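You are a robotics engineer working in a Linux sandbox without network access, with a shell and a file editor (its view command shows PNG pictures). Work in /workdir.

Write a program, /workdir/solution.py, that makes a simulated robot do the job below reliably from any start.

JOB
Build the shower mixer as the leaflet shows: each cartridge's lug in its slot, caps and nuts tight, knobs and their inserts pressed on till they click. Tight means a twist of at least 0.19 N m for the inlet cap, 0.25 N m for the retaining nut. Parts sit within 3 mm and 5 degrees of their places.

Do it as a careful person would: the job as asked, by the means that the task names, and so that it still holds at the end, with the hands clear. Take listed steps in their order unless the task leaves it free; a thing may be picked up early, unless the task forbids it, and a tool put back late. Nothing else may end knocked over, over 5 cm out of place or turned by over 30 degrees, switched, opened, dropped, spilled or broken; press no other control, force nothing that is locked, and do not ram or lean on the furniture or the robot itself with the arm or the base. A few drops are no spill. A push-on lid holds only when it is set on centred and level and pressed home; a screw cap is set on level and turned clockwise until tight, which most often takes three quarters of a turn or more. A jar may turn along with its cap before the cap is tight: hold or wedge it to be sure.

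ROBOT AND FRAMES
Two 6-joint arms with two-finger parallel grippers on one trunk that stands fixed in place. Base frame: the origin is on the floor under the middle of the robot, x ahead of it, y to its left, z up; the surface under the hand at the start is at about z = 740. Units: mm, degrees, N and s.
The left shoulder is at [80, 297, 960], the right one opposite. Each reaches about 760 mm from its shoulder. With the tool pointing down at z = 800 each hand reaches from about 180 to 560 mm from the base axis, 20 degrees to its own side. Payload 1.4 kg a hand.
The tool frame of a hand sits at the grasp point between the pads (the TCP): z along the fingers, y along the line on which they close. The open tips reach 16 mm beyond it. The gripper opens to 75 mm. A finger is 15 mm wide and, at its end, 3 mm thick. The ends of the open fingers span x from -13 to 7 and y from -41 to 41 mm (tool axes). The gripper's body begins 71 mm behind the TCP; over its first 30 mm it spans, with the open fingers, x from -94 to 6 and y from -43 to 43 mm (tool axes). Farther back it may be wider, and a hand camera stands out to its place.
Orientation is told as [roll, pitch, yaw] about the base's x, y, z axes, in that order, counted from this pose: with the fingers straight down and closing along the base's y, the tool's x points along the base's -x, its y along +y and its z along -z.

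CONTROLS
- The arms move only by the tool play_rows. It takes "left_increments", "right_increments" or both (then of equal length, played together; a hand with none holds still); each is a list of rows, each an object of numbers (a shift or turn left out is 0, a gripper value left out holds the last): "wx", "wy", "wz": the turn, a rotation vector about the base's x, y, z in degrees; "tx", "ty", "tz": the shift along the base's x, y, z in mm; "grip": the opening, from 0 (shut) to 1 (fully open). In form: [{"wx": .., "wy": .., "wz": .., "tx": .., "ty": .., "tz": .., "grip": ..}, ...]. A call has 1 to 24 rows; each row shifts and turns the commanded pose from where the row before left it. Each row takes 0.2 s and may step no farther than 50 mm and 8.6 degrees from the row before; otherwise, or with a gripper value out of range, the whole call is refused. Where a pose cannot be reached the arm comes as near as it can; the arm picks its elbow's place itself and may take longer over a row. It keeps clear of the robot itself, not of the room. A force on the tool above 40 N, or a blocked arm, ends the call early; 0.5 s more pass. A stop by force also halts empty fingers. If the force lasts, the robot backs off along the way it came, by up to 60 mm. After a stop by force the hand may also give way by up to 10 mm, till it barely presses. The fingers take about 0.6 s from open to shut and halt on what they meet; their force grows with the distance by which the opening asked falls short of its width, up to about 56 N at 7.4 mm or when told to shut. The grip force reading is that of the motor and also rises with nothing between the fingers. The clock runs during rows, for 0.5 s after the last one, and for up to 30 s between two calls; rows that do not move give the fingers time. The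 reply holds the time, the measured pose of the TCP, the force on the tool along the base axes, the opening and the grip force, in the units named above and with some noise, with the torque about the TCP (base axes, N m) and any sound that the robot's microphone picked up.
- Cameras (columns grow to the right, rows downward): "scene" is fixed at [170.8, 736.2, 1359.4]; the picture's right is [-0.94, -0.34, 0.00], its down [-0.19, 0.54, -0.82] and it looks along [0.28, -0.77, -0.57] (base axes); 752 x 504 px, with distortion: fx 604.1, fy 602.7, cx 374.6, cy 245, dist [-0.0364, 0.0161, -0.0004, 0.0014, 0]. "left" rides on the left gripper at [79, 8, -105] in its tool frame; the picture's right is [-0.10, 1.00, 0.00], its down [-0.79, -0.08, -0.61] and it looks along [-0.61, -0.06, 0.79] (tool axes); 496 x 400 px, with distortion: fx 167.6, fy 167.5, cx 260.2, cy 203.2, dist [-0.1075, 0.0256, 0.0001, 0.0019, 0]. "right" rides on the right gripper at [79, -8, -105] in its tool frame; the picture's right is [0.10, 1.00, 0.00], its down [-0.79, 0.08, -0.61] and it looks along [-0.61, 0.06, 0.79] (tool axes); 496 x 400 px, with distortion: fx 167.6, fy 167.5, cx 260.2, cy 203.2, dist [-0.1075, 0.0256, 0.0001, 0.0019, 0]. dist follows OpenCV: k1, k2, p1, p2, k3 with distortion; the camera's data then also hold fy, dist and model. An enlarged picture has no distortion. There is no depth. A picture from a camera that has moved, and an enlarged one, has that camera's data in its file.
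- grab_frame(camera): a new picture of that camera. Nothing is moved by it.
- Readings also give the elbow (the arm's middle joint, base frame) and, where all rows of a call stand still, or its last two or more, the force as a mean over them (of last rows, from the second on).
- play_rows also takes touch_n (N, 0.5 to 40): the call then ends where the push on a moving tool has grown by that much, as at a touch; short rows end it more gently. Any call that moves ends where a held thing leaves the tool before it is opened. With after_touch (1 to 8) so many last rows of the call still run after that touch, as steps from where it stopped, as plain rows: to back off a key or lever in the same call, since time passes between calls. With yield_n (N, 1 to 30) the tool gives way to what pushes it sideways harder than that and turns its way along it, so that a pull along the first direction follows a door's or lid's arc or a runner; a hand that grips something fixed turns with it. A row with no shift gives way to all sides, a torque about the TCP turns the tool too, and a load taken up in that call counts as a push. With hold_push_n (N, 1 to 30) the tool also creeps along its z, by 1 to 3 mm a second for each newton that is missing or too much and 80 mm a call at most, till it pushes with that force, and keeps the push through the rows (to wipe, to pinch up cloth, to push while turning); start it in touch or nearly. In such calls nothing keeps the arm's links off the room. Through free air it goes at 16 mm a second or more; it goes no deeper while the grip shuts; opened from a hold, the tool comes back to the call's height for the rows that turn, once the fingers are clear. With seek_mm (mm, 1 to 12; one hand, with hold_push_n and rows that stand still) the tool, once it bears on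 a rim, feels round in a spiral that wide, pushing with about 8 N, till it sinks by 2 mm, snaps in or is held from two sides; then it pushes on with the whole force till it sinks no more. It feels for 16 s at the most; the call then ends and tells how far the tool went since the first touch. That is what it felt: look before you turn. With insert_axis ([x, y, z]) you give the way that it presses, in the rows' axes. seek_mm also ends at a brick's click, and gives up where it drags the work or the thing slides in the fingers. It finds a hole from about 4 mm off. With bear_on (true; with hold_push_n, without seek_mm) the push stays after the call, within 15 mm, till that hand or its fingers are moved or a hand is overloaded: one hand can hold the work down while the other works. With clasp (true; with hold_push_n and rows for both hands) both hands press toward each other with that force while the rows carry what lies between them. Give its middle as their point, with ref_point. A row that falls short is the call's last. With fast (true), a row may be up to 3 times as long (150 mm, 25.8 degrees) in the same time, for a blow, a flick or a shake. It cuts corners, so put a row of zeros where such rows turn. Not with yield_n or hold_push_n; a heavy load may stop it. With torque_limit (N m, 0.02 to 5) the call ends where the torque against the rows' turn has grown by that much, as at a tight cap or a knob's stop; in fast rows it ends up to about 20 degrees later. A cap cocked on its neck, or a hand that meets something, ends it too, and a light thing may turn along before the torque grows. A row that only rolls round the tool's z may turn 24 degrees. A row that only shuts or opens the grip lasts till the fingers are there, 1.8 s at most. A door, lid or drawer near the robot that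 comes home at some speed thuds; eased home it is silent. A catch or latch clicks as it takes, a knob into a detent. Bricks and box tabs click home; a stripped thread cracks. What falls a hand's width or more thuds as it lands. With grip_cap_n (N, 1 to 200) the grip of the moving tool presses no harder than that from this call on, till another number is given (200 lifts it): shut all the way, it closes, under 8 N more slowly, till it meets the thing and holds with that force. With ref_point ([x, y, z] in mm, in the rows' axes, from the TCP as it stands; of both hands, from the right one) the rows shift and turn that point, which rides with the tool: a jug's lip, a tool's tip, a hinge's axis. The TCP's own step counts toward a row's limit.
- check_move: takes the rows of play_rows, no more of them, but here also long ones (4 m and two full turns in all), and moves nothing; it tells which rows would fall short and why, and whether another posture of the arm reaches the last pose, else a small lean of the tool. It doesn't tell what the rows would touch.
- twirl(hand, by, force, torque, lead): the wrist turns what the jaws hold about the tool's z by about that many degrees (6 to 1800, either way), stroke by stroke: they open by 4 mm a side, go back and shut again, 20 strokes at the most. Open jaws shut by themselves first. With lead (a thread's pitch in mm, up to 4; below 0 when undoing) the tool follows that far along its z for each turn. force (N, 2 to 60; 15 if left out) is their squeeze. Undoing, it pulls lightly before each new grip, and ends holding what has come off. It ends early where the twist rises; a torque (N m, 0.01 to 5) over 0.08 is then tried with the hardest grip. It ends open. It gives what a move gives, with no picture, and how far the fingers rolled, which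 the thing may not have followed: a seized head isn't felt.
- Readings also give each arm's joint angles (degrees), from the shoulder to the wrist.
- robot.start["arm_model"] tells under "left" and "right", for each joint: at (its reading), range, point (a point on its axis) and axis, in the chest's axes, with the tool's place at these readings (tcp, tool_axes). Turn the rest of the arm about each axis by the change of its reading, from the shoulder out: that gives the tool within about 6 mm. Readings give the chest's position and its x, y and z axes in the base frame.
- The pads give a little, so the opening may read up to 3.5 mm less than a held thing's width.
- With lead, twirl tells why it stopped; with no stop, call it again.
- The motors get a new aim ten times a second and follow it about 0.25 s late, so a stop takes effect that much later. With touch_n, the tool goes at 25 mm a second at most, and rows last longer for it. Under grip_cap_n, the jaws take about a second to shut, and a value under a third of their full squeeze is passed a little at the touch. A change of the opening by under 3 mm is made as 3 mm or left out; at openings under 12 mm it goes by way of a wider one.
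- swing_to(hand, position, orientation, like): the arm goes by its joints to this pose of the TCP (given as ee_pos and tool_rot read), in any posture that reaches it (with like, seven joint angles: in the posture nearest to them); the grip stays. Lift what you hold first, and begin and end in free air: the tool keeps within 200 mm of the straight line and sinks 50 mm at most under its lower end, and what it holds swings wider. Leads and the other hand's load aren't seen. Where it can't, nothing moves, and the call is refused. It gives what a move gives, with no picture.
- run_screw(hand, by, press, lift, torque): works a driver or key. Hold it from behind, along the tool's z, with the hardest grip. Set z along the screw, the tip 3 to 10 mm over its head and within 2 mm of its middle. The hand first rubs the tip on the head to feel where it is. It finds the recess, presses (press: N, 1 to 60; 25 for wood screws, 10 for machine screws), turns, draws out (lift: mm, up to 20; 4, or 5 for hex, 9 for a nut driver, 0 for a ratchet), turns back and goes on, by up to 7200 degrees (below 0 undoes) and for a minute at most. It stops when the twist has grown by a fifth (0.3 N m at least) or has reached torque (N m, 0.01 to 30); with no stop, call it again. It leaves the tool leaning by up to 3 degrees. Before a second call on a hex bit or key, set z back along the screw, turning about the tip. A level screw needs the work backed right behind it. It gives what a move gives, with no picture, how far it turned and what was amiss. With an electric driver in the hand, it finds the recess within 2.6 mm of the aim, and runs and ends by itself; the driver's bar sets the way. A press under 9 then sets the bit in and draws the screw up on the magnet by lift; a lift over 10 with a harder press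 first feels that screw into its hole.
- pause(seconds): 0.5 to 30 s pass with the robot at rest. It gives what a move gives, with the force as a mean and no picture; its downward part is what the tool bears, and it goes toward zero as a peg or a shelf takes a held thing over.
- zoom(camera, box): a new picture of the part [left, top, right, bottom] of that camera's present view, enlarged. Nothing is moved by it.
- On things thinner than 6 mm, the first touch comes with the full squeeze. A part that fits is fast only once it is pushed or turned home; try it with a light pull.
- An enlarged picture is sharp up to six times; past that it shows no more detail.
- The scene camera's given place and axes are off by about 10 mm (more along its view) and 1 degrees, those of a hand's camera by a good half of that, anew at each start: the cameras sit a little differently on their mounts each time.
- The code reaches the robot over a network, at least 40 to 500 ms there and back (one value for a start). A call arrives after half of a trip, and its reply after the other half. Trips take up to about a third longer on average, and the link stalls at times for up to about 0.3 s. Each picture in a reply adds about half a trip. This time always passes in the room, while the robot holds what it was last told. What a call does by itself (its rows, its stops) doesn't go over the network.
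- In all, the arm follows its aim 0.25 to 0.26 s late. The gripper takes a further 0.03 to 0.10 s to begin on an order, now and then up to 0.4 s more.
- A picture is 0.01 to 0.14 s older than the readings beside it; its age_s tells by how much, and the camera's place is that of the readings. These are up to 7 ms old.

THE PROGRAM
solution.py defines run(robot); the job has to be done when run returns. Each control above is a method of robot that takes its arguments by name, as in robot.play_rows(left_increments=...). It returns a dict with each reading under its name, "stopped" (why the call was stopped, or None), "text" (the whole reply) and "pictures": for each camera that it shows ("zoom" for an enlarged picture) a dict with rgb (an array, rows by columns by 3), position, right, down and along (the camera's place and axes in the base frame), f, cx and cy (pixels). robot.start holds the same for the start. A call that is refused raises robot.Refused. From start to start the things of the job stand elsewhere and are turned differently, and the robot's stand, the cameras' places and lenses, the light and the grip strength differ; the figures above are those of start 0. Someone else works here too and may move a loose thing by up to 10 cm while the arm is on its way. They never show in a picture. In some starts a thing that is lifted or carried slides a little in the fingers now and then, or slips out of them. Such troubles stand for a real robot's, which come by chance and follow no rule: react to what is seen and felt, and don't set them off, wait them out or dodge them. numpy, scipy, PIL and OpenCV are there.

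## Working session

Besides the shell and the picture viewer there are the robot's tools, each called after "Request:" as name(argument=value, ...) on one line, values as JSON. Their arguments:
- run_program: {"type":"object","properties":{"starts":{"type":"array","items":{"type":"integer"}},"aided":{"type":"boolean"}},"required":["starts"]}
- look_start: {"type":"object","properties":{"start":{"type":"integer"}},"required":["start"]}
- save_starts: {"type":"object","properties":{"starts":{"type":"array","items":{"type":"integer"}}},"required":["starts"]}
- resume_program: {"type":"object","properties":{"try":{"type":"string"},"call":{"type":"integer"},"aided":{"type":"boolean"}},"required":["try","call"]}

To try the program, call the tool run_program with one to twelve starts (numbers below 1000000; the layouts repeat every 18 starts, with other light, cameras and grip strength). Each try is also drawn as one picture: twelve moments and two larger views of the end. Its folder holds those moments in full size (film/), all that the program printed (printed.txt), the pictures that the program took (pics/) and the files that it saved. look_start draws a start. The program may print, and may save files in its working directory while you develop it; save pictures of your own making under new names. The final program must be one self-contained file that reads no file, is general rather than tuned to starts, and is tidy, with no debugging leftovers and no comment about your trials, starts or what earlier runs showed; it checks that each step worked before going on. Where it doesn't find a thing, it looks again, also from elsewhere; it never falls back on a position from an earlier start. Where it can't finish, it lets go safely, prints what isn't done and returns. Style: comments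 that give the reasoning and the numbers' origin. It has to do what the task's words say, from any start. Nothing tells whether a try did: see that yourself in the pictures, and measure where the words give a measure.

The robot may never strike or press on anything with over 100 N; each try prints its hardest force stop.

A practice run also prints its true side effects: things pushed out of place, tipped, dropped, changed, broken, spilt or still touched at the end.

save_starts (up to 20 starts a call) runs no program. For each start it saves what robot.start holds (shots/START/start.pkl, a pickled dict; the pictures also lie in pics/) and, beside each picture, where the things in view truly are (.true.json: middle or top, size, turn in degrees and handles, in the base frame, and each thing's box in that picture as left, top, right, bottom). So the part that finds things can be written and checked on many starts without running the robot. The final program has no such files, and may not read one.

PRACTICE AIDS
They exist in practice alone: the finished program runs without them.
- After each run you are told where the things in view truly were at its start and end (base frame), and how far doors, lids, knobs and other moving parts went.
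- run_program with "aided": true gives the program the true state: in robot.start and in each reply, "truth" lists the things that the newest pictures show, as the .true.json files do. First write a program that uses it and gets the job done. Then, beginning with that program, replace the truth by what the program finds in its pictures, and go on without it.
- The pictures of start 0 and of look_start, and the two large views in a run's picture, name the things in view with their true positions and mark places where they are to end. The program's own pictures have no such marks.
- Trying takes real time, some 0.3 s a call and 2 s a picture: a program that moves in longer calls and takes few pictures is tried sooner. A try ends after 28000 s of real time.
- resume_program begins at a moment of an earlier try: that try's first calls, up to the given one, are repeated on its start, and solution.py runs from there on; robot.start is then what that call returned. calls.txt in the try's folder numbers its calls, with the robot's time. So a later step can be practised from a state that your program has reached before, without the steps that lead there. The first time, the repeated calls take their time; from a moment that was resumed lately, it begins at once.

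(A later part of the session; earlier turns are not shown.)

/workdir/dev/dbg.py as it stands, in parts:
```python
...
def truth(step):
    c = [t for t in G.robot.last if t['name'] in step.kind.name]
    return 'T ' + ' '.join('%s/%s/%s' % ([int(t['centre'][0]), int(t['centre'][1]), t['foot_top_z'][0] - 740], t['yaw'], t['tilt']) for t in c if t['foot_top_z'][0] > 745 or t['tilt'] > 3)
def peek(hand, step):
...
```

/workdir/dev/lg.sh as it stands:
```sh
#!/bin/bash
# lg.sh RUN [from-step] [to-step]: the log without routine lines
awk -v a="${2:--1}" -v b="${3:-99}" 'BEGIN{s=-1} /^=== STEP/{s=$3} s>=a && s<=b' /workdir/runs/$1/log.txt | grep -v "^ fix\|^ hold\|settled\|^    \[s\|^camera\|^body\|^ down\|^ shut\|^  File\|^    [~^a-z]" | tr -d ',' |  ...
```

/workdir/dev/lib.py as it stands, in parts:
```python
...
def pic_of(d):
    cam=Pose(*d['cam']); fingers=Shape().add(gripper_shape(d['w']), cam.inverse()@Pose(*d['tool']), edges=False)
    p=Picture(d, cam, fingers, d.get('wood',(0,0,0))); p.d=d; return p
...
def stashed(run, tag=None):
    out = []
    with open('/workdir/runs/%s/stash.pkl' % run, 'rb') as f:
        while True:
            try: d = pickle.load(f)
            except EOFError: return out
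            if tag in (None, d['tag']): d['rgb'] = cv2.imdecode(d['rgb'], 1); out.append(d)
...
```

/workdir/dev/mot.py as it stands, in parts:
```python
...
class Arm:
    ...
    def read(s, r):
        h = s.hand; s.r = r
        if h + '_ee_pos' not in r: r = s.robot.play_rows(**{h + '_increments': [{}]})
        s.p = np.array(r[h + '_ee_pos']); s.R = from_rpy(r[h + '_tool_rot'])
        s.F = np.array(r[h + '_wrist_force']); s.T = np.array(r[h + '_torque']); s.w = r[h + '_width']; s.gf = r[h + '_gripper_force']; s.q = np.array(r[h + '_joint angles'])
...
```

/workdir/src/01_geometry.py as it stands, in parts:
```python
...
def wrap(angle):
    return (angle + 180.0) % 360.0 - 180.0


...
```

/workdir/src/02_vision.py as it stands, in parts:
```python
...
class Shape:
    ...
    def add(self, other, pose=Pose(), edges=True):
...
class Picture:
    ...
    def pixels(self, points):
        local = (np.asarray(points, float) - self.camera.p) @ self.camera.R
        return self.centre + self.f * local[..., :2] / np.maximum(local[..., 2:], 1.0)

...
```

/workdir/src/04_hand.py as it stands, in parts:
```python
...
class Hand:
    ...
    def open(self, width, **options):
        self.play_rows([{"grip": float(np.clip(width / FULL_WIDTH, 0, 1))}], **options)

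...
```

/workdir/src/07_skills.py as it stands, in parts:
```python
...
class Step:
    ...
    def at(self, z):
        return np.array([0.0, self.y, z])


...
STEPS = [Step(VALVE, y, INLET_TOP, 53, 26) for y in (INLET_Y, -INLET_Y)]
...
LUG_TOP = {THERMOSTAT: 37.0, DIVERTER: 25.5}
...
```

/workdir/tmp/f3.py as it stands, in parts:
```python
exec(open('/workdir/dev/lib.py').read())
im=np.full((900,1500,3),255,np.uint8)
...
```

```bash
cd /workdir
cp -r src old/src_054; ls runs/054_start0 | head -30 | tr '\n' ' '; cat runs/054_start0/printed.txt | head; W=170 dev/lg.sh 054_start0 4 7 | grep -v "steered\|hover\|swept\|^ see" | head -120
```

```text
calls.txt ck0.pkl ck1.pkl ck10.pkl ck11.pkl ck12.pkl ck13.pkl ck14.pkl ck15.pkl ck16.pkl ck17.pkl ck2.pkl ck3.pkl ck4.pkl ck5.pkl ck6.pkl ck7.pkl ck8.pkl ck9.pkl film film.png log.txt pics printed.txt s001.jpg s002.jpg s003.jpg s004.jpg s005.jpg s006.jpg === STEP 4 inlet cap call 249 time 346.8 cpu 32.44
PICK inlet cap [-201.53 -44.44 -0.0] left 30 -51.13 -25.16 0.34
 SET inlet cap 0 [-0.17 0.28 1.03] beyond 0.72 [-4.3 1.6 2.9] 0.84 T [570 134 54.0]/-138.0/0
 WIG [-0.11 0.39 1.24] beyond 0.93 [-1.3 0.2 2.6] 0.86 T [570 134 54.0]/-138.0/0
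 started [0.15 1.56 54.58] T [570 134 54.0]/-164.0/0
 inspect 0.72 [0.17 0.38 5.69] 1.06 T [570 134 54.0]/-164.0/0
TURN left 30 24.88 -75.12
  stroke 100.32 100.32 [0.27 95.89 54.95] [0.15 -0.17 0.07] None
  stroke 100.38 200.7 [0.62 94.4 56.69] [0.16 -0.28 0.03] None
  stroke 100.2 300.9 [0.48 94.9 57.21] [0.13 -0.39 0.04] None
  stroke 100.65 401.55 [0.52 94.81 55.72] [0.17 -0.38 0.04] None
  stroke 100.39 501.94 [0.77 94.59 54.96] [0.04 -0.13 0.01] None
  stroke 100.25 602.19 [0.48 95.07 55.67] [0.22 -0.34 0.03] None
  stroke 100.7 702.89 [0.56 94.67 54.1] [0.06 -0.46 0.05] None
  stroke 100.61 803.49 [0.55 95.16 53.94] [0.19 -0.34 0.0] None
  stroke 100.42 903.91 [0.1 95.95 52.46] [0.05 -0.35 0.05] None
  stroke 100.35 1004.26 [0.34 95.64 52.27] [0.13 -0.28 -0.03] None
  STOP left stopped in row 9 (left hand): the torque grew by the amount asked; the commanded pose is now the measured one [0.3 0.0 0.8] [0.1 -0.02 -0.08]
  stroke 32.71 1036.98 [1.08 95.7 52.64] [0.1 -0.02 -0.08] stopped in row 9 (left hand): 
  STOP left stopped in row 8 (left hand): the torque grew by the amount asked; the commanded pose is now the measured one [0.6 0.8 -0.9] [0.05 0.08 -0.27]
  stroke 16.03 1053.01 [2.54 95.13 51.94] [0.05 0.08 -0.27] stopped in row 8 (left hand): 
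 inspect 0.68 [0.28 0.26 0.75] 0.47 T [570 134 49.0]/-138.0/0
=== STEP 5 inlet cap call 361 time 557.4 cpu 37.14
PICK inlet cap [-219.54 -150.33 -0.0] right 30 41.91 31.64 0.41
 SET inlet cap 0 [3.8 -0.12 3.83] beyond 5.29 [-0.4 -1.0 3.2] 0.6 T [573 -52 56.0]/-156.0/2 [570 134 49.0]/-138.0/0
 SET inlet cap 0 [-0.82 -0.26 1.37] beyond 0.65 [-4.2 -1.5 3.8] 0.86 T [570 -54 54.0]/-156.0/0 [570 134 49.0]/-138.0/0
 WIG [-0.63 -0.53 1.82] beyond 1.13 [-2.2 -1.4 2.3] 0.85 T [570 -54 54.0]/-156.0/0 [570 134 49.0]/-138.0/0
 started [-1.38 0.67 55.3] T [570 -54 54.0]/180.0/0 [570 134 49.0]/-138.0/0
 inspect 0.72 [0.14 -0.57 5.79] 0.72 T [570 -54 54.0]/179.0/0 [570 134 49.0]/-138.0/0
TURN right 30 81.59 -18.41
  stroke 99.63 99.63 [-3.12 -93.45 54.93] [0.07 -0.05 0.01] None
  stroke 99.47 199.1 [-2.05 -93.79 54.22] [-0.18 0.26 0.03] None
  stroke 99.43 298.53 [-3.08 -93.51 54.51] [-0.06 0.2 0.02] None
  stroke 99.83 398.36 [-3.4 -93.36 53.81] [0.12 -0.05 0.06] None
  stroke 99.44 497.8 [-2.68 -94.09 55.05] [0.21 -0.15 0.08] None
  stroke 99.39 597.18 [-3.73 -94.33 53.76] [0.0 -0.01 0.03] None
  stroke 99.28 696.46 [-4.68 -93.84 52.17] [0.0 0.0 0.03] None
  stroke 99.37 795.83 [-4.14 -94.34 52.99] [0.05 -0.09 0.01] None
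  stroke 99.52 895.36 [-3.25 -94.95 52.85] [0.09 -0.07 0.04] None
  stroke 99.32 994.68 [-5.15 -94.17 52.26] [0.03 0.03 0.06] None
  STOP right stopped in row 13 (right hand): the torque grew by the amount asked; the commanded pose is now the measured one [-0.7 -0.2 0.4] [-0.02 -0.05 -0.23]
  stroke 52.44 1047.12 [-4.5 -95.91 53.59] [-0.02 -0.05 -0.23] stopped in row 13 (right hand)
  STOP right stopped in row 6 (right hand): the torque grew by the amount asked; the commanded pose is now the measured one [-0.7 -0.3 -0.1] [0.06 0.07 -0.04]
  stroke 10.56 1057.68 [0.12 -91.76 50.09] [0.06 0.07 -0.04] stopped in row 6 (right hand):
 inspect 0.68 [0.16 -0.51 1.34] 0.82 T [570 -54 49.0]/-156.0/0 [570 134 49.0]/-138.0/0
=== STEP 6 thermostatic cartridge call 479 time 776.5 cpu 43.08
SHIFT diverter cartridge left 40 -31.07 -50.83 1.68 [-210.0 -30.0 0.0]
PICK thermostatic cartridge [-209.62 166.27 -0.0] left 30 -29.2 -30.24 0.31
 SET thermostatic cartridge 0 [0.76 -0.15 -6.19] beyond -3.44 [-1.3 0.0 -0.6] 2.31 T [571 75 53.0]/-7.0/4
 WIG [1.04 0.45 -8.52] beyond -4.74 [-1.6 1.1 -0.2] 2.65 T [572 75 51.0]/-7.0/4
 push 16 [1.17 1.2 40.15] [-1.9 0.0 -3.7] [] 9.1 T [570 76 39.0]/-7.0/2
 push 22 [0.46 0.27 34.63] [0.1 0.4 -4.7] [] 9.1 T [570 76 32.0]/-7.0/1
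 inspect 0.7 [0.71 -0.78 6.54] 1.25 T [570 76 32.0]/-7.0/1
TURN left 30 19.73 -80.27
 lug -97 10.35 [-0.24 36.71 33.26] T [570 76 33.0]/-7.0/1
 lug 167 14.09 [-0.59 36.33 33.12] T [569 77 32.0]/-85.0/1
 lug -180 14.0 [0.48 37.06 33.32] T [569 77 32.0]/-78.0/1
 push 22 [2.16 0.52 30.99] [-0.2 0.5 2.7] [] 9.1 T [569 77 32.0]/-78.0/1
  STOP left stopped in row 11 (left hand): the arm was blocked; the commanded pose is now the measured one [-2.1 1.4 4.6] [0.0 0.07 0.02]
 push 28 [1.3 -0.42 29.28] [-2.1 1.4 4.6] [] 9.1 T [569 77 32.0]/-78.0/1
  STOP left stopped in row 8 (left hand): the arm was blocked; the commanded pose is now the measured one [-4.9 2.3 3.0] [0.01 -0.18 0.02]
 push 33 [0.33 -0.93 29.09] [-4.9 2.3 3.0] [] 9.1 T [570 77 32.0]/-78.0/2
 inspect 0.69 [1.47 -0.56 5.96] 0.28 T [570 77 32.0]/-78.0/2
TURN left 30 19.79 -80.21
 lug -176 15.0 [0.07 36.71 33.03] T [570 77 32.0]/-78.0/2
 lug -180 15.0 [0.37 36.7 33.08] T [570 77 32.0]/-83.0/1
 push 22 [0.75 -0.34 34.0] [-1.5 0.7 0.6] [] 9.1 T [570 77 32.0]/-83.0/1
  STOP left stopped in row 10 (left hand): the arm was blocked; the commanded pose is now the measured one [-3.0 1.8 5.9] [0.05 -0.04 0.06]
 push 28 [0.09 -1.45 32.49] [-3.0 1.8 5.9] [] 9.1 T [570 77 32.0]/-83.0/1
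  STOP left stopped in row 8 (left hand): the arm was blocked; the commanded pose is now the measured one [-2.5 1.5 6.3] [0.0 -0.11 0.04]
 push 33 [-0.19 -0.63 31.62] [-2.5 1.5 6.3] [] 9.1 T [570 77 31.0]/-83.0/2
 lug -179 15.0 [0.05 36.73 32.57] T [570 77 31.0]/-83.0/2
 push 22 [1.76 0.11 33.77] [-3.1 0.0 6.0] [] 9.1 T [570 77 31.0]/-83.0/2
  STOP left stopped in row 8 (left hand): the arm was blocked; the commanded pose is now the measured one [-3.3 1.7 4.1] [0.02 -0.12 0.06]
 push 28 [0.38 -1.27 33.48] [-3.3 1.7 4.1] [] 9.1 T [570 77 31.0]/-83.0/2
  STOP left stopped in row 8 (left hand): the arm was blocked; the commanded pose is now the measured one [-3.5 1.9 3.1] [0.01 -0.12 0.04]
 push 33 [0.47 -1.48 32.73] [-3.5 1.9 3.1] [] 9.1 T [570 77 31.0]/-83.0/2
 lug -180 15.0 [-0.21 37.2 33.1] T [570 77 31.0]/-83.0/2
 lug -180 15.0 [0.12 37.04 33.0] T [570 77 31.0]/-85.0/3
 lug -180 15.0 [-0.2 37.38 33.14] T [570 76 31.0]/-86.0/3
  STOP left stopped in row 10 (left hand): the arm was blocked; the commanded pose is now the measured one [-0.9 0.4 5.8] [0.14 0.1 0.01]
 push 22 [-0.48 -1.32 33.38] [-0.9 0.4 5.8] [] 9.1 T [570 76 31.0]/-86.0/3
  STOP left stopped in row 9 (left hand): the arm was blocked; the commanded pose is now the measured one [-3.3 1.3 4.0] [0.1 -0.09 0.05]
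 push 28 [-0.88 -1.41 27.44] [-3.3 1.3 4.0] [] 9.1 T [569 77 26.0]/-87.0/2
 inspect 0.71 [1.14 -0.86 3.57] 2.89 T [569 77 26.0]/-87.0/2
TURN left 30 19.75 -80.25
 lug -180 15.0 [0.32 36.07 29.1] T [569 77 26.0]/-87.0/2
 push 22 [-0.41 -0.54 29.86] [-0.5 0.4 0.5] [] 9.1 T [569 77 26.0]/-87.0/1
 push 28 [-0.02 1.07 29.88] [-2.4 0.7 1.4] [] 9.1 T [569 77 26.0]/-87.0/1
  STOP left stopped in row 10 (left hand): the arm was blocked; the commanded pose is now the measured one [-3.3 1.8 4.6] [-0.02 -0.13 0.0]
 push 33 [-1.44 0.25 27.9] [-3.3 1.8 4.6] [] 9.1 T [569 77 26.0]/-87.0/0
   TEXT 613 left hand out of reach approached as far as the arm can: row 1 (row 1: the arm can't take that pose from this posture; short by 0.0 mm and 3.0 degrees)
 inspect 0.69 [2.18 -1.63 0.13] 2.64 T [569 77 26.0]/-87.0/0
=== STEP 7 diverter cartridge call 617 time 984.9 cpu 57.01
PICK diverter cartridge [-207.73 -30.2 -0.0] left 35 -50.63 -36.12 0.5
 SET diverter cartridge 0 [1.51 0.13 -3.53] beyond -1.7 [-0.9 -0.1 0.7] 0.58 T [571 2 57.0]/-5.0/1
 WIG [0.57 0.02 -7.14] beyond -5.04 [-1.1 1.3 0.3] 0.95 T [570 2 53.0]/-5.0/2
 push 16 [0.53 -0.1 49.22] [-2.0 1.4 -0.8] [] 8.8 T [569 2 48.0]/-5.0/0
 inspect 0.7 [0.27 -0.42 9.42] 0.44 T [569 2 48.0]/-5.0/0
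TURN left 35 13.86 -76.14
 lug -101 6.65 [-0.03 -36.99 48.44] T [570 2 48.0]/-5.0/1
 lug 174 12.0 [-0.18 -37.5 48.34] T [569 3 48.0]/-83.0/1
 lug 178 11.74 [0.04 -37.37 48.19] T [568 3 48.0]/-80.0/1
 push 22 [2.3 -1.48 41.46] [-0.2 0.0 0.9] [] 9.1 T [568 3 45.0]/-80.0/0
  STOP left stopped in row 10 (left hand): the arm was blocked; the commanded pose is now the measured one [-4.8 2.8 2.2] [-0.04 -0.11 -0.01]
 push 28 [1.07 -3.18 39.74] [-4.8 2.8 2.2] [] 9.1 T [568 3 45.0]/-80.0/0
  STOP left stopped in row 8 (left hand): the arm was blocked; the commanded pose is now the measured one [-3.7 2.4 2.0] [0.0 -0.12 0.0]
 push 33 [-1.33 -2.57 33.23] [-3.7 2.4 2.0] [] 9.1 T [569 3 44.0]/-80.0/1
 inspect 0.71 [0.23 -0.47 6.26] 0.62 T [569 3 44.0]/-80.0/1
TURN left 35 13.86 -76.14
 lug -175 14.97 [-0.52 -36.83 45.31] T [569 3 44.0]/-80.0/1
 lug -180 14.86 [-0.21 -36.92 45.38] T [569 3 44.0]/-84.0/1
 push 22 [1.07 -1.1 44.05] [-1.4 0.9 0.1] [] 9.1 T [569 3 43.0]/-84.0/1
  STOP left stopped in row 11 (left hand): the arm was blocked; the commanded pose is now the measured one [-3.1 0.6 4.3] [0.16 0.13 0.09]
 push 28 [-1.0 -2.6 40.93] [-3.1 0.6 4.3] [] 9.1 T [568 3 43.0]/-84.0/0
  STOP left stopped in row 8 (left hand): the arm was blocked; the commanded pose is now the measured one [-3.5 0.4 0.9] [-0.02 -0.2 0.06]
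 push 33 [-2.35 -1.66 32.47] [-3.5 0.4 0.9] [] 9.1 T [569 3 38.0]/-85.0/1
 inspect 0.71 [0.53 -0.04 0.46] 0.24 T [569 3 38.0]/-85.0/1
```

View /workdir/runs/054_start0/film.png

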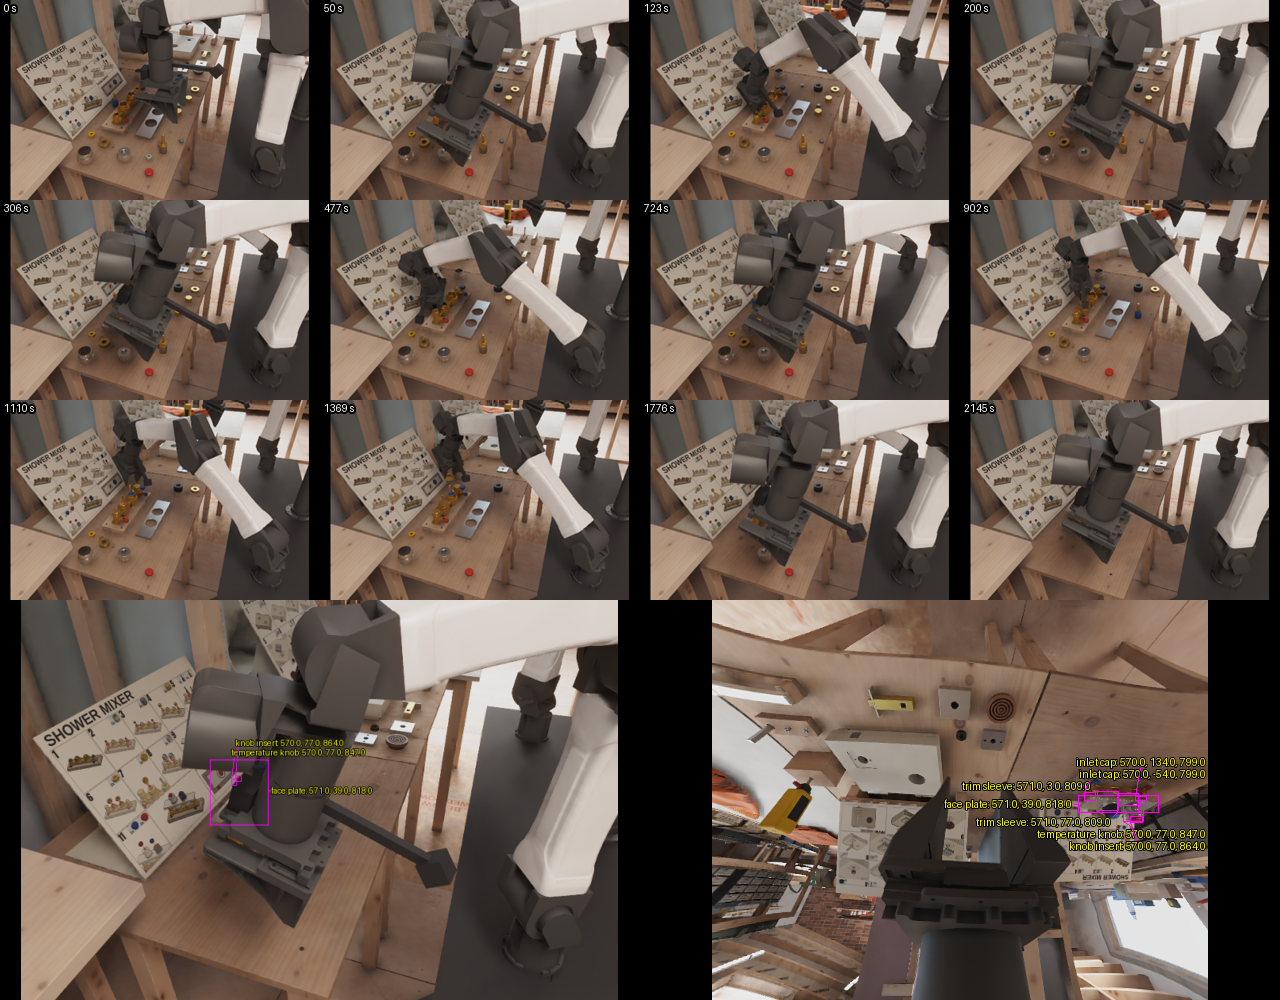

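```bash
cd /workdir; W=150 dev/lg.sh 054_start0 8 17 | grep -v "steered\|hover\|swept\|^ see\|stroke 99\|stroke 100\|STOP\|TEXT" | head -120
```

```text
=== STEP 8 retaining nut call 704 time 1111.7 cpu 65.78
PICK retaining nut [-3.12 202.76 0.0] left 30 -14.33 -30.24 0.47
 SET retaining nut 0 [-0.22 0.0 0.1] beyond -0.02 [-3.0 0.7 3.6] 0.91 T [570 77 62.0]/-110.0/0
 WIG [-0.1 0.43 0.36] beyond 0.26 [-2.9 0.4 2.0] 0.99 T [570 77 62.0]/-110.0/0
 started [0.53 2.31 61.8] T [570 77 62.0]/-134.0/0
 inspect 0.67 [-0.21 0.03 5.36] 0.63 T [570 77 62.0]/-137.0/0
TURN left 30 19.76 -80.24
  stroke 101.15 1004.71 [1.02 37.43 59.95] [0.11 -0.51 -0.04] None
  stroke 48.31 1053.02 [2.47 37.34 60.16] [0.09 -0.01 -0.12] stopped in row 13 (left hand):
  stroke 2.23 1055.25 [1.43 38.59 57.62] [-0.02 -0.04 0.05] stopped in row 3 (left hand): 
 inspect 0.7 [-0.45 0.41 1.32] 0.49 T [570 77 57.0]/-112.0/0
=== STEP 9 retaining nut call 836 time 1342.2 cpu 73.75
PICK retaining nut [-229.34 -237.46 0.0] left 35 -64.21 -36.12 0.72
 SET retaining nut 0 [-1.28 0.01 0.87] beyond 0.12 [-2.6 2.8 3.8] 0.77 T [570 77 57.0]/-112.0/0 [570 3 62.0]/99.0/0
 WIG [-1.22 0.09 1.07] beyond 0.32 [-2.1 1.3 3.0] 0.81 T [570 77 57.0]/-112.0/0 [570 3 62.0]/99.0/0
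 started [-0.57 2.65 62.43] T [570 77 57.0]/-112.0/0 [570 3 62.0]/74.0/0
 inspect 0.69 [-0.11 0.04 5.31] 0.76 T [570 77 57.0]/-112.0/0 [570 3 62.0]/74.0/0
TURN left 40 13.88 -86.12
  stroke 101.13 502.97 [2.57 -40.73 63.99] [0.04 -0.29 0.05] None
  stroke 49.94 1056.32 [4.54 -39.58 60.52] [-0.01 0.05 -0.14] stopped in row 13 (left hand):
  stroke 2.5 1058.82 [0.81 -36.01 56.68] [-0.03 -0.03 -0.06] stopped in row 3 (left hand): 
 inspect 0.69 [-0.53 0.42 1.37] 0.19 T [570 77 57.0]/-112.0/0 [570 3 57.0]/99.0/0
=== STEP 10 temperature stop ring call 995 time 1596.3 cpu 82.47
PICK temperature stop ring [64.46 180.42 0.0] left 30 -14.81 -30.24 0.5
 host 0.48 [-1.34 2.98 -0.31 2.3 0.94 0.0] [-0.77 37.37 106.11]
 SET temperature stop ring 0 [-0.24 0.34 -6.26] beyond -5.36 [-0.7 -0.2 0.9] 0.2 T [570 78 96.0]/74.0/0
 WIG [-0.86 0.74 -11.86] beyond -10.37 [-0.3 0.0 -0.1] 0.43 T [569 78 90.0]/74.0/0
 lowered [-1.05 38.02 70.72] [0.7 1.1 0.8]
 inspect 0.75 [-0.88 0.93 1.16] 2.29 T [569 78 70.0]/74.0/0
=== STEP 11 trim sleeve call 1038 time 1650.0 cpu 87.1
PICK trim sleeve [16.65 283.99 0.0] left 30 -5.13 -30.24 0.6
 SET trim sleeve 0 [-1.05 0.45 -9.89] beyond -7.92 [-1.3 -0.1 -0.1] 1.87 T [570 78 55.0]/-171.0/2
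 WIG [-1.81 0.85 -16.52] beyond -13.27 [-1.9 1.0 -1.4] 2.29 T [570 78 48.0]/-171.0/2
 lowered [0.61 36.41 50.15] [1.0 -0.2 0.3]
 inspect 0.74 [0.82 0.38 1.19] 0.32 T [571 77 48.0]/-171.0/0
=== STEP 12 trim sleeve call 1078 time 1703.1 cpu 91.35
PICK trim sleeve [70.51 -271.17 0.0] right 35 12.94 36.14 0.6
 SET trim sleeve 0 [-0.48 -0.57 -3.3] beyond -2.98 [0.2 -1.1 -0.1] 0.72 T [571 77 48.0]/-171.0/0 [570 2 62.0]/-8.0/1
 WIG [-0.98 -0.38 -5.84] beyond -5.35 [-0.6 -0.3 -0.3] 0.84 T [571 77 48.0]/-171.0/0 [570 2 59.0]/-8.0/1
 lowered [-0.73 -36.61 49.55] [0.5 0.0 2.3]
 inspect 0.71 [-0.58 -1.08 1.81] 0.24 T [571 77 48.0]/-171.0/0 [570 2 48.0]/-8.0/0
 inspect 0.7 [-0.24 -0.96 1.93] 0.37 T [571 77 48.0]/-171.0/0 [570 3 48.0]/-7.0/0
 inspect 0.69 [0.11 -0.75 1.98] 0.44 T [571 77 48.0]/-171.0/0 [571 3 48.0]/-7.0/0
 inspect 0.7 [0.29 -0.72 2.07] 0.42 T [571 77 48.0]/-171.0/0 [571 3 48.0]/-7.0/0
GIVE UP trim sleeve T [571 77 48.0]/-171.0/0 [571 3 48.0]/-7.0/0
=== STEP 13 face plate call 1156 time 1832.3 cpu 98.29
PICK face plate [-120.71 13.44 -0.0] left 30 -0.18 0.0 4.26
 host 0.73 [0.22 -0.3 -0.07 -0.05 -0.39 0.0] [0.55 37.22 91.32]
 host 0.74 [-0.01 0.65 -0.18 -0.12 -0.43 0.0] [-0.18 -36.73 92.08]
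 SET face plate 0 [1.93 0.14 -2.09] beyond -0.47 [-3.6 0.8 -0.1] 0.72 T [572 39 83.0]/90.0/1
 WIG [1.71 -0.37 -1.99] beyond -0.52 [-2.7 2.3 -0.9] 0.74 T [572 39 83.0]/90.0/1
 inspect 0.73 [1.3 -0.24 0.13] 0.72 T [571 39 74.0]/90.0/0
=== STEP 14 temperature knob call 1207 time 1903.5 cpu 103.26
PICK temperature knob [-99.76 236.22 -0.0] left 30 -13.16 -30.24 0.27
 host 0.78 [0.13 -0.32 -0.0 -0.35 -0.05 -0.0] [-0.72 37.54 106.11]
 SET temperature knob 0 [0.36 -0.13 -9.78] beyond -7.65 [-0.6 0.3 -0.6] 0.61 T [570 77 94.0]/108.0/0
 WIG [1.34 -0.06 -11.86] beyond -8.75 [-1.6 0.8 0.2] 0.66 T [570 77 92.0]/108.0/0
 push 16 [1.61 0.58 94.3] [1.7 0.6 -1.0] [] 41.3 T [570 77 92.0]/108.0/0
 push 22 [1.47 0.83 92.9] [-0.9 -0.1 -2.7] ['heard: snap'] 41.3 T [570 77 91.0]/108.0/0
 inspect 0.64 [0.02 1.12 1.13] 2.29 T [570 77 91.0]/108.0/0
=== STEP 15 flow knob call 1250 time 1966.5 cpu 107.85
PICK flow knob [-152.45 -222.7 0.0] right 35 27.31 36.14 0.66
 host 0.71 [-0.68 0.38 -0.28 -0.21 -0.7 0.0] [-1.02 -36.13 106.17]
 SET flow knob 0 [1.82 0.17 -7.57] beyond -5.65 [-0.9 -0.3 0.3] 0.67 T 
 WIG [2.63 -0.41 -12.04] beyond -9.13 [0.2 1.2 1.4] 0.64 T 
 push 16 [2.36 0.44 93.93] [-1.3 -1.0 -0.6] [] 40.9 T 
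 push 22 [2.64 0.53 92.4] [-2.3 -0.9 -1.8] ['heard: snap'] 40.9 T 
 inspect 0.72 [-0.22 1.03 0.32] 1.08 T 
=== STEP 16 red knob insert call 1287 time 2028.2 cpu 111.56
PICK red knob insert [-198.02 270.79 0.0] left 30 -11.09 -20.24 1.81
 host 0.64 [-0.36 0.21 0.02 0.08 0.4 0.0] [-0.43 37.06 123.72]
 SET red knob insert 0 [1.31 0.34 -3.5] beyond -2.06 [-0.3 0.2 3.1] 0.83 T [570 77 117.0]/163.0/2
 WIG [1.18 0.2 -3.47] beyond -2.12 [-3.5 2.0 1.6] 0.96 T [570 77 117.0]/163.0/2
 push 16 [0.44 -0.27 116.86] [-1.7 1.1 -1.9] ['heard: snap'] 24.8 T [570 77 116.0]/162.0/0
 inspect 0.64 [-0.23 0.45 0.95] 0.94 T [570 77 116.0]/163.0/0
=== STEP 17 blue knob insert call 1319 time 2082.2 cpu 115.08
PICK blue knob insert [13.9 -177.14 0.0] right 35 23.65 26.14 1.74
 host 0.72 [-0.27 -0.04 0.17 0.22 0.24 -0.0] [-0.21 -35.65 117.48]
 SET blue knob insert 0 [1.81 -0.32 -3.72] beyond -2.4 [-3.1 -2.0 2.2] 0.61 T [570 77 116.0]/163.0/0
 WIG [1.72 -1.27 -3.34] beyond -2.1 [-3.3 -1.6 1.2] 0.78 T [570 77 116.0]/163.0/0
 push 16 [2.2 0.23 117.03] [-1.0 0.1 -0.6] [] 24.8 T [570 77 116.0]/163.0/0
 push 22 [2.03 -0.28 111.73] [-1.0 -0.3 -1.8] ['heard: snap'] 24.8 T [570 77 116.0]/163.0/0
 inspect 0.63 [-0.86 0.56 1.26] 0.37 T [570 77 116.0]/163.0/0
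ALL DONE 1357 2145.3
```

```bash
cd /workdir; for r in 0 1 2 3 4 5; do echo "## $r"; awk '/^=== STEP/{printf "\n%s:", $3} /^ SET/{for(i=1;i<=NF;i++) if($i=="beyond") printf " %.1f", $(i+1)} /^ WIG/{for(i=1;i<=NF;i++) if($i=="beyond") printf "(%.1f)", $(i+1)} /^ binds/{printf " b"} /^ push/{printf " p%s", $2} /heard: snap/&&/TEXT/{printf "*"} /^ inspect/{printf " i"} /^ depth/{printf " i"} /^SHIFT/{printf " S"} /^MOVED/{printf " M"} /UNSTEERED/{printf " U"} /^ lug/{printf " L"} /POOR|^ fix.* 0\.[0-3]/{printf " F"}' runs/054_start$r/log.txt | cut -c1-120 | paste -sd'|' ; done
```

```text
## 0
 F F F F|0: F F -2.6(-2.5) i|1: F F F F F -1.3(-1.0) F i|2: F -1.2(-1.1) b b F i|3: F F F F F -0.4(-0.2) b b F i|4: F F F 0.7(0.9) F i F F i|5: F F F F 5.3 F 0.7(1.1) F i F i|6: S F F F F -3.4(-4.7) p16 p22 F i F F L F L F L p22 p28 p33 F i F F L F L p22 p28 p33 F L p22 p28 p33 F L F L F L p22 |7: F F F -1.7(-5.0) p16 F i F F L F L F L p22 p28 p33 F i F F L F L p22 p28 p33 F i|8: F F F F F F F F -0.0(0.3) F i F F i|9: F F F F F F F F F 0.1(0.3) F i F F i|10: F F F F F F -5.4(-10.4) F i|11: F F F F -7.9(-13.3) F i|12: F F F -3.0(-5.3) F i F i F i F i|13: F F F F F -0.5(-0.5) F i|14: F F F F -7.7(-8.8) p16* p22 F i|15: F F F -5.7(-9.1) p16* p22 F i|16: F F F -2.1(-2.1)* p16 F i|17: F F F F -2.4(-2.1) p16* p22 F i
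## 1
 F F F F|0: F F F F -1.4(-1.0) F i|1: F F F 1.5(2.1) F 1.5(1.8) F F 1.5(2.0) F F 1.5(2.0) F 1.5(2.5) 1.5(2.2) F i F i F -2.7(-2.5) F i|2: F F F F U F 0.4(1.0) b b F i|3: F F F F F -0.8(-0.2) b F i|4: F F F F F F F 0.4(0.5) F i F F i|5: F F F F 0.4(0.6) F i F F i|6: F F F 0.4(-0.1) p16 p22 F i F F L F L L F L F L F L F L F L F L F L p22 F i|7: F F F -4.0(-5.0) p16 F i F L L F L p22 p28 p33 F L F L F L F L L p22 p28 p33 F i F L F L p22 F i|8: F F F F F F U F F F F -0.0(0.1) F i F F i|9: F F F F F F -0.2(0.5) F i F i|10: F F F F F F -7.3(-14.0) F i|11: F F F F -4.8(-9.7) F i|12: F F F F F F F F F F F F F F F i F i F F F F F F F F F F F F F F F F i F i F F F F F F F F F F F F F F F F i F i F F |13: F F F 1.6(2.1) F F F 1.9(2.2) 1.8(2.1) F F 2.2(2.8) F F F F 1.0(1.5) F F 1.2(1.9) F i F i U F M F F F F F F F 1.8(2.|14: F F F F F -7.5(-8.8)* p16 F i|15: F F F F F F -6.7(-9.8) p16* p22 F i|16: F F F F F F F -1.4(-1.7)* p16 F i|17: F F F -2.3(-1.8) p16 p22 p28 p33 p37 F i F p28* p33 F i
## 2
 F F|0: F F F F -1.8(-2.1) F i|1: F F F F -3.0(-2.1) F i|2: F F F -3.6(-3.9) F i|3: M F F F F i F i F F F F F F F -0.5(-0.1) F i|4: F F F F 0.7(0.2) F i F F i|5: F F F F F 0.6(0.7) F i F F i|6: S F F F F F -1.4(-5.1) p16 p22 F i F F L F L F L F L F L F L F L F L F L F L F L F L F i F F L F L F L F L F L F L F |7: F F F F F -3.9(-5.1) p16 F i F F L F L F L p22 p28 p33 F L L p22 p28 p33 F L F L F L F L p22 F i F F L F L F L F L F |8: F F F F F F F F F F 2.6(2.5) F F F 2.7(2.4) F F F 2.7(2.3) F F F 2.7(2.4) F F F 2.7(2.4) F F F F 2.6(2.3) F i F i F F|9: F F i F i F F F F F F F F -0.1(0.3) F i F i|10: F i F i F F F F -7.9(-15.8) F i F i F i|11: F F F F -9.7(-14.2) F i|12: F F -6.9(-14.3) F i|13: F F F F -0.9(-1.4) F i|14: F F F F F -4.4(-4.9)* p16 F i F p28 p33 p37 F i F p28 p33 p37 F i F p28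 p33 p37 F i|15: F F F F F -9.2(-9.4)* p16 F i|16: F F F F 3.1(3.1) F F 3.0(3.1) F F F F 3.2(2.9) F F 3.1(2.9) F F F F F 3.2(3.5) F F 8.7 F i F i F F F F 3.6(4.6) F F |17: F F F F F F M F F F F M F F F F M F F F F M F i F i F F F F M F F F F M F F F F M F F F F M i F i F F F M F F F F M 
## 3
 F F F F F|0: F F F F -3.3(-3.2) F i|1: F F F -2.7(-2.7) F i|2: F F F F F F -1.6(-1.3) b b F i F i|3: F F F F -0.4(-0.1) b F i|4: F F F 0.6(0.6) F i F F i|5: F F F 1.1(1.4) F i F i|6: F F F F 0.6(0.9) p16 F i F F L F L F L F L p22 p28 p33 F i|7: F F F F 0.5(1.1) p16 F i F F L L p22 p28 p33 F L F L p22 p28 p33 F L F L F L F L p22 p28 p33 F L F L p22 p28 p33 F L |8: F F F F F 0.1(0.5) F i F F i|9: F F F F F 4.5(4.8) F F F F F 4.2(4.3) F F F 0.3(0.6) F i F i|10: F F F F -5.8(-12.2) F i|11: F F F F -6.2(-12.6) F i|12: F F F F -6.9(-11.6) F i|13: F F F F 0.3(0.5) F i|14: F F F F -7.7(-9.4) p16* p22 F i|15: F F -3.5(-8.7) p16* p22 F i|16: F F F F -2.5(-2.6)* p16 F i|17: F -2.9(-2.5) p16* p22 F i
## 4
 F F F F F|0: F F -3.9(-4.5) F i|1: F F F -2.1(-2.5) F i|2: F F -2.5(-3.2) i|3: F F F F -2.0(-1.9) F i|4: F F F F F 1.3(1.1) F i F F i|5: F F F F 0.6(0.7) F i F i|6: F F F F -4.1(-6.1) p16 p22 F i F F L F L F L F L p22 F i|7: F F F F 0.6(1.2) p16 p22 F i F L F L L F L p22 F i|8: F F F F F 0.2(0.1) F i F F i|9: F F F F 0.3(0.9) F i F i F i|10: F F F F -7.7(-12.9) F i|11: F F F F F -4.2(-8.6) F i|12: F F F -4.8(-6.7) F i|13: F F F F F -1.1(-0.9) F i|14: F F F F -7.4(-9.4) p16* p22 F i|15: F F M F F F F F F F F -7.9(-9.8) p16* p22 F i|16: F F -1.8(-2.4) p16* p22 F i|17: F F F F F -2.6(-2.5) p16* p22 F i
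## 5
 F F F F|0: F F F F -1.6(-0.7) F i|1: M F F F F S F F F F F F F -1.0(-0.8) F i|2: F F F F 0.5(1.0) b F i|3: F F F F F -0.8(-0.2) b F i|4: F F F F F 0.4(1.2) F i F F i|5: F F F 0.8(1.4) F i F F i|6: S F F F F F -3.9(-5.0) p16 F i F F L p22 i F F L F L F L p22 F i F F L p22 i|7: F F F F F -4.3(-5.2) p16 F i F F L F L F L p22 F i|8: F F F F F F F 0.4(0.8) i F i|9: F F F F 0.5(1.1) F i F i|10: F F F F -4.4(-9.3) i|11: F F F F F -5.5(-11.0) F i|12: F F F F F -6.6(-9.9) F i F i F i F i|13: F F F F 0.5(1.2) F i|14: F F F F F -8.1(-9.4)* p16 F i|15: F F F -5.3(-8.8)* p16 F i|16: F F F F F F -2.8(-2.0) p16* p22 F i|17: F F F -2.0(-1.8) p16 p22 p28 p33 p37 F i F p28 p33 p37 i
```

```bash
cd /workdir; W=175 dev/lg.sh 054_start2 3 3 | grep -v "steered\|hover\|swept\|stroke\|STOP" | head -30;  W=150 dev/lg.sh 054_start2 6 7 | grep -v "steered\|hover\|swept\|^ see\|stroke\|STOP" | head -64
```

```text
=== STEP 3 inlet filter call 171 time 297.1 cpu 31.4
PICK inlet filter [-51.2 -280.86 0.0] right 30 -0.47 20.35 0.94
 see inlet filter 0.02 [-1.82 -0.84 -0.86 0.02 0.23 -0.02]
MOVED
found [('inlet filter' 0.64 [39.0 -269.0])] missing []
PICK inlet filter [38.87 -268.5 0.0] right 35 0.94 20.35 1.12
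 see inlet filter 0.69 [-2.41 -1.78 1.81 -0.58 -0.85 0.02]
 see inlet filter 0.68 [0.41 0.03 0.3 -0.29 -0.7 0.01]
   TEXT 217 stopped in row 3 (right hand): the held thing left the tool; the commanded pose is now the measured one
TROUBLE the right arm was stopped on its way T [570 134 41.0]/45.0/0 [613 -227 37.0]/-51.0/0
 depth 0.33 None T [570 134 41.0]/45.0/0 [613 -227 37.0]/-51.0/0
 depth 0.33 None T [570 134 41.0]/45.0/0 [613 -227 37.0]/-51.0/0
found [('inlet filter' 0.6 [-7.0 -270.0])] missing []
PICK inlet filter [-6.82 -269.64 0.0] right 30 0.89 20.35 0.95
 see inlet filter 0.66 [-2.11 -0.7 1.57 -0.19 -0.69 -0.16]
 see inlet filter 0.65 [0.45 0.38 0.0 -0.25 -0.59 0.03]
 SET inlet filter 0 [0.54 -0.08 -0.92] beyond -0.49 [-0.3 -0.4 5.0] 1.14 T [570 134 41.0]/45.0/0 [571 -53 51.0]/-101.0/178
 WIG [0.92 -0.2 -0.74] beyond -0.13 [-2.7 -1.4 2.0] 1.12 T [570 134 41.0]/45.0/0 [571 -53 51.0]/-101.0/178
 dropped 0.0
 depth 0.52 [0.0 -94.0 42.0] T [570 134 41.0]/45.0/0 [570 -54 41.0]/-106.0/180
=== STEP 6 thermostatic cartridge call 506 time 954.2 cpu 53.1
SHIFT diverter cartridge right 40 16.14 37.82 1.72 [-195.0 -45.0 0.0]
PICK thermostatic cartridge [-177.91 179.1 0.0] left 35 -3.11 -18.35 0.46
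 SET thermostatic cartridge 0 [1.79 -0.29 -3.41] beyond -1.44 [0.0 -0.1 -1.2] 0.58 T [571 75 57.0]/5.0/0
 WIG [0.66 0.87 -7.29] beyond -5.13 [-1.4 1.2 -0.9] 0.83 T [571 76 53.0]/5.0/1
 push 16 [0.53 0.15 43.95] [-2.1 0.5 -1.4] [] 9.0 T [569 76 43.0]/5.0/1
 push 22 [0.72 0.12 35.0] [-2.3 1.2 -5.3] [] 9.0 T [569 76 34.0]/5.0/1
 inspect 0.72 [1.52 -0.3 7.1] 1.11 T [569 76 34.0]/5.0/0
TURN left 35 26.67 -68.33
 lug 129 3.42 [-0.2 36.42 35.0] T [569 76 34.0]/5.0/0
 lug 131 4.72 [-0.17 36.86 34.33] T [570 76 34.0]/53.0/0
 lug 129 6.65 [0.0 36.78 33.96] T [571 77 33.0]/98.0/0
 lug 131 7.53 [0.3 36.76 33.93] T [571 77 33.0]/120.0/0
 lug 129 7.5 [-0.22 36.48 33.92] T [571 77 33.0]/123.0/0
 lug 141 6.51 [-0.04 36.43 33.57] T [571 77 33.0]/135.0/0
 lug 50 6.27 [-0.17 36.89 33.63] T [571 77 33.0]/139.0/0
 lug 146 4.74 [0.08 37.28 33.65] T [571 77 33.0]/143.0/0
 lug 127 9.15 [-0.91 36.63 33.94] T [571 77 33.0]/146.0/1
 lug 171 0.59 [1.47 36.77 44.56] T [571 77 33.0]/147.0/1
 lug 151 0.89 [0.96 36.63 46.91] T [571 77 33.0]/148.0/1
 lug 179 0.16 [1.13 36.96 54.69] T [571 77 33.0]/148.0/1
TROUBLE the thermostatic cartridge is not between the fingers T [571 77 33.0]/148.0/1
 inspect 0.7 [1.44 -0.79 6.21] 0.52 T [571 77 33.0]/148.0/1
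TURN left 35 26.61 -68.39
 lug 49 9.45 [-0.72 36.77 33.79] T [571 77 33.0]/148.0/1
 lug 157 3.39 [0.31 37.18 33.21] T [570 77 33.0]/153.0/1
 lug 87 11.93 [-0.41 36.44 33.82] T [571 77 33.0]/154.0/1
 lug 157 1.5 [1.54 37.37 45.52] T [571 77 33.0]/155.0/1
 lug 159 1.12 [0.79 36.26 48.48] T [571 77 33.0]/156.0/1
   TEXT 681 stopped in row 8 (left hand): the held thing left the tool; the commanded pose is now the measured one
 lug -180 0.0 [1.07 35.5 65.26] T [570 78 33.0]/154.0/1
TROUBLE the thermostatic cartridge is not between the fingers T [570 78 33.0]/154.0/1
 inspect 0.7 [1.85 -1.0 5.93] 1.91 T [570 78 33.0]/154.0/1
TURN left 35 26.6 -68.4
 lug 88 13.86 [-0.22 36.61 33.64] T [570 78 33.0]/154.0/1
 lug 140 14.68 [0.58 36.78 33.16] T [569 77 33.0]/-152.0/1
 lug 122 14.06 [-0.23 36.49 33.62] T [569 77 33.0]/-149.0/0
 lug 125 14.52 [0.11 36.7 33.75] T [569 77 33.0]/-145.0/0
 lug 144 0.13 [1.22 36.19 46.29] T [569 77 33.0]/-143.0/0
 lug -180 0.0 [1.41 36.62 46.03] T [569 77 33.0]/-142.0/0
 lug -180 0.0 [0.63 36.68 48.23] T [570 77 33.0]/-141.0/0
 lug -180 0.0 [1.58 36.99 54.03] T [570 77 33.0]/-140.0/1
TROUBLE the thermostatic cartridge is not between the fingers T [569 77 33.0]/-140.0/1
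 inspect 0.7 [2.06 -0.71 6.02] 1.25 T [569 77 33.0]/-140.0/1
GIVE UP thermostatic cartridge T [569 77 33.0]/-140.0/1
=== STEP 7 diverter cartridge call 745 time 1408.0 cpu 74.96
PICK diverter cartridge [-193.06 -43.8 0.0] right 35 37.79 25.93 0.87
 SET diverter cartridge 0 [1.35 0.15 -6.02] beyond -3.9 [-1.0 0.1 -0.1] 1.02 T [571 3 55.0]/83.0/1
 WIG [2.21 0.25 -8.24] beyond -5.12 [0.3 -0.4 1.8] 1.03 T [572 3 53.0]/83.0/1
 push 16 [1.73 1.31 49.01] [0.0 0.4 -2.6] [] 8.8 T [571 3 49.0]/83.0/0
 inspect 0.67 [0.73 0.54 9.97] 0.25 T [571 3 49.0]/83.0/0
TURN right 44 75.94 -19.06
 lug -180 0.0 [0.02 -37.39 49.02] T [571 3 49.0]/83.0/0
 lug -180 0.0 [0.39 -37.4 48.0] T [570 4 48.0]/171.0/0
 lug -179 8.34 [0.4 -36.98 46.77] T [569 3 47.0]/-101.0/1
 push 22 [0.18 4.96 52.19] [-2.5 -2.3 3.7] [] 8.8 T [569 3 44.0]/-101.0/1
 push 28 [-0.69 5.39 51.29] [-1.2 -0.3 3.0] [] 8.8 T [569 2 44.0]/-101.0/1
 push 33 [-0.12 4.89 51.26] [-0.7 -0.4 1.3] [] 8.8 T [569 3 44.0]/-101.0/1
 lug -179 8.14 [0.33 -37.07 44.46] T [569 3 44.0]/-101.0/1
 lug -170 9.2 [0.27 -37.08 44.38] T [569 3 44.0]/-96.0/1
 push 22 [-0.15 4.74 51.68] [0.7 -0.1 1.7] [] 8.8 T [569 3 44.0]/-96.0/1
 push 28 [-2.51 3.97 47.63] [-1.9 -0.4 0.8] [] 8.8 T [569 3 43.0]/-96.0/1
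 push 33 [-3.33 4.22 41.64] [-5.0 -1.7 0.6] [] 8.8 T [569 3 38.0]/-95.0/1
 lug -173 3.28 [-0.38 -38.8 38.93] T [569 3 38.0]/-95.0/1
```

```bash
cd /workdir; cat dev/lib.py; cat dev/show.py
```

```text
import sys, glob, pickle, time
sys.path.insert(0,'/workdir/dev'); from mont import mont
def log(*a): print(*[np.round(np.asarray(x,float), 2).tolist() if isinstance(x, (np.ndarray, float, np.floating)) else x for x in a])
for _f in sorted(glob.glob('/workdir/src/0*.py')): exec(compile(open(_f).read(), _f, 'exec'))
np.set_printoptions(precision=2, suppress=True, linewidth=200)
def pic_of(d):
    cam=Pose(*d['cam']); fingers=Shape().add(gripper_shape(d['w']), cam.inverse()@Pose(*d['tool']), edges=False)
    p=Picture(d, cam, fingers, d.get('wood',(0,0,0))); p.d=d; return p
def draw(pic, pts=None, k=1.0, gain=1.25, col=(255,255,0), text=None):
    im=cv2.resize(cv2.convertScaleAbs(np.ascontiguousarray(pic.rgb[:,:,::-1]),alpha=gain),None,fx=k,fy=k,interpolation=cv2.INTER_CUBIC)
    if pts is not None and len(pts):
        for u in pic.pixels(pts[pic.shows(pts)]): cv2.circle(im,(int(((u[0]+.5)*k-.5)*16),int(((u[1]+.5)*k-.5)*16)),9,col,-1,cv2.LINE_AA,4)
    im=cv2.rotate(im,cv2.ROTATE_180)
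    if text: cv2.putText(im,text,(4,16),0,.5,(0,255,0),1,cv2.LINE_AA)
    return im
def stashed(run, tag=None):
    out = []
    with open('/workdir/runs/%s/stash.pkl' % run, 'rb') as f:
        while True:
            try: d = pickle.load(f)
            except EOFError: return out
            if tag in (None, d['tag']): d['rgb'] = cv2.imdecode(d['rgb'], 1); out.append(d)
def truth_of(start):
    import json; seen = {}
    for f in glob.glob('/workdir/shots/%d/pics/*.true.json' % (start % 18)):
        d = json.load(open(f)); d = d if isinstance(d, list) else d['things']
        for t in d: seen[(t['name'], tuple(t['centre']))] = t
    return list(seen.values())
def traced(run):
    out = []
    with open('/workdir/runs/%s/trace.pkl' % run, 'rb') as f:
        while True:
            try: out.append(pickle.load(f))
            except EOFError: return out
def moves(run):
    """per call: side, name, true command angles before/after, readings before/after, wrench"""
    cmd, q, out = {}, {}, []
    def reading(r, side): return Pose(r[side + '_ee_pos'], Rotation.from_euler('xyz', r[side + '_tool_rot'], degrees=True).as_matrix() @ TOOL_DOWN)
    for n, names, k, r in traced(run):
        if not cmd:
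            for side in ('left', 'right'): cmd[side] = None; q[side] = arm_angles(side, reading(r, side))
        for side in ('left', 'right'):
            rows = k.get(side + '_increments')
            if not rows: continue
            if cmd[side] is None:
                st = pickle.load(open('/workdir/shots/%s/start.pkl' % run.split('start')[1], 'rb')); cmd[side] = reading(st, side)
            c0 = arm_angles(side, cmd[side])
            for row in rows: cmd[side] = cmd[side].moved(np.array([row.get(a, 0) for a in ROW_KEYS]))
            if r['stopped']: cmd[side] = reading(r, side)
            q1 = arm_angles(side, reading(r, side))
            out.append(dict(n=n, side=side, names=names, c0=c0, c1=arm_angles(side, cmd[side]), q0=q[side], q1=q1, F=np.r_[r[side + '_wrist_force'], r[side + '_torque']], rows=len(rows), r=r)); q[side] = q1
    return out
import sys, cv2, numpy as np
d = sys.argv[1]; ns = [int(a) for a in sys.argv[2:]]
ims = [cv2.imread('/workdir/runs/%s/s%03d.jpg' % (d, n)) for n in ns]
cols = min(len(ims), 3 if len(ims) != 4 else 2); h, w = ims[0].shape[:2]
s = min(1, 1500 / (cols * w)); w, h = int(w * s), int(h * s)
ims = [cv2.resize(i, (w, h), interpolation=cv2.INTER_AREA) for i in ims]
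while len(ims) % cols: ims.append(np.zeros_like(ims[0]))
cv2.imwrite('/workdir/tmp/m.png', np.vstack([np.hstack(ims[i:i + cols]) for i in range(0, len(ims), cols)]))
```

```bash
cd /workdir; cat > tmp/lug.py <<'E'
exec(open('/workdir/dev/lib.py').read())
ims=[]; D=[]
for s in range(6):
    for d in stashed('054_start%d'%s,'lug'):
        name='thermostatic cartridge' if d['step']==6 else 'diverter cartridge'
        t=[t for t in d['all'] if t['name']==name]
        if not t: continue
        d['lug']=wrap(t[0]['yaw']-90); d['z']=t[0]['foot_top_z'][0]-740; d['s']=s; D.append(d)
pickle.dump(D,open('/workdir/tmp/lugs.pkl','wb'))
print(len(D))
sel=[];seen=set()
for i,d in enumerate(D):
    key=(d['s'],d['step'],int(d['lug']//50))
    if key not in seen: seen.add(key); sel.append(i)
print(len(sel))
for i in sel[:24]:
    d=D[i]; p=pic_of(d); st=STEPS[d['step']]
    c=p.pixels(st.at(d['z']+LUG_TOP[st.kind]-4)[None])[0]
    im=np.ascontiguousarray(p.rgb[:,:,::-1]); im=cv2.getRectSubPix(im,(200,160),tuple(map(float,c)))
    im=cv2.rotate(cv2.resize(cv2.convertScaleAbs(im,alpha=1.2),(250,200)),cv2.ROTATE_180)
    cv2.putText(im,'%d s%d lug%d z%d'%(i,d['s'],d['lug'],d['z']),(3,14),0,.5,(0,255,0),1,cv2.LINE_AA); ims.append(im)
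cv2.imwrite('/workdir/tmp/m.png',np.vstack([np.hstack(ims[i:i+6]) for i in range(0,24,6)]))
E
python3 tmp/lug.py
```

```text
112
34
```

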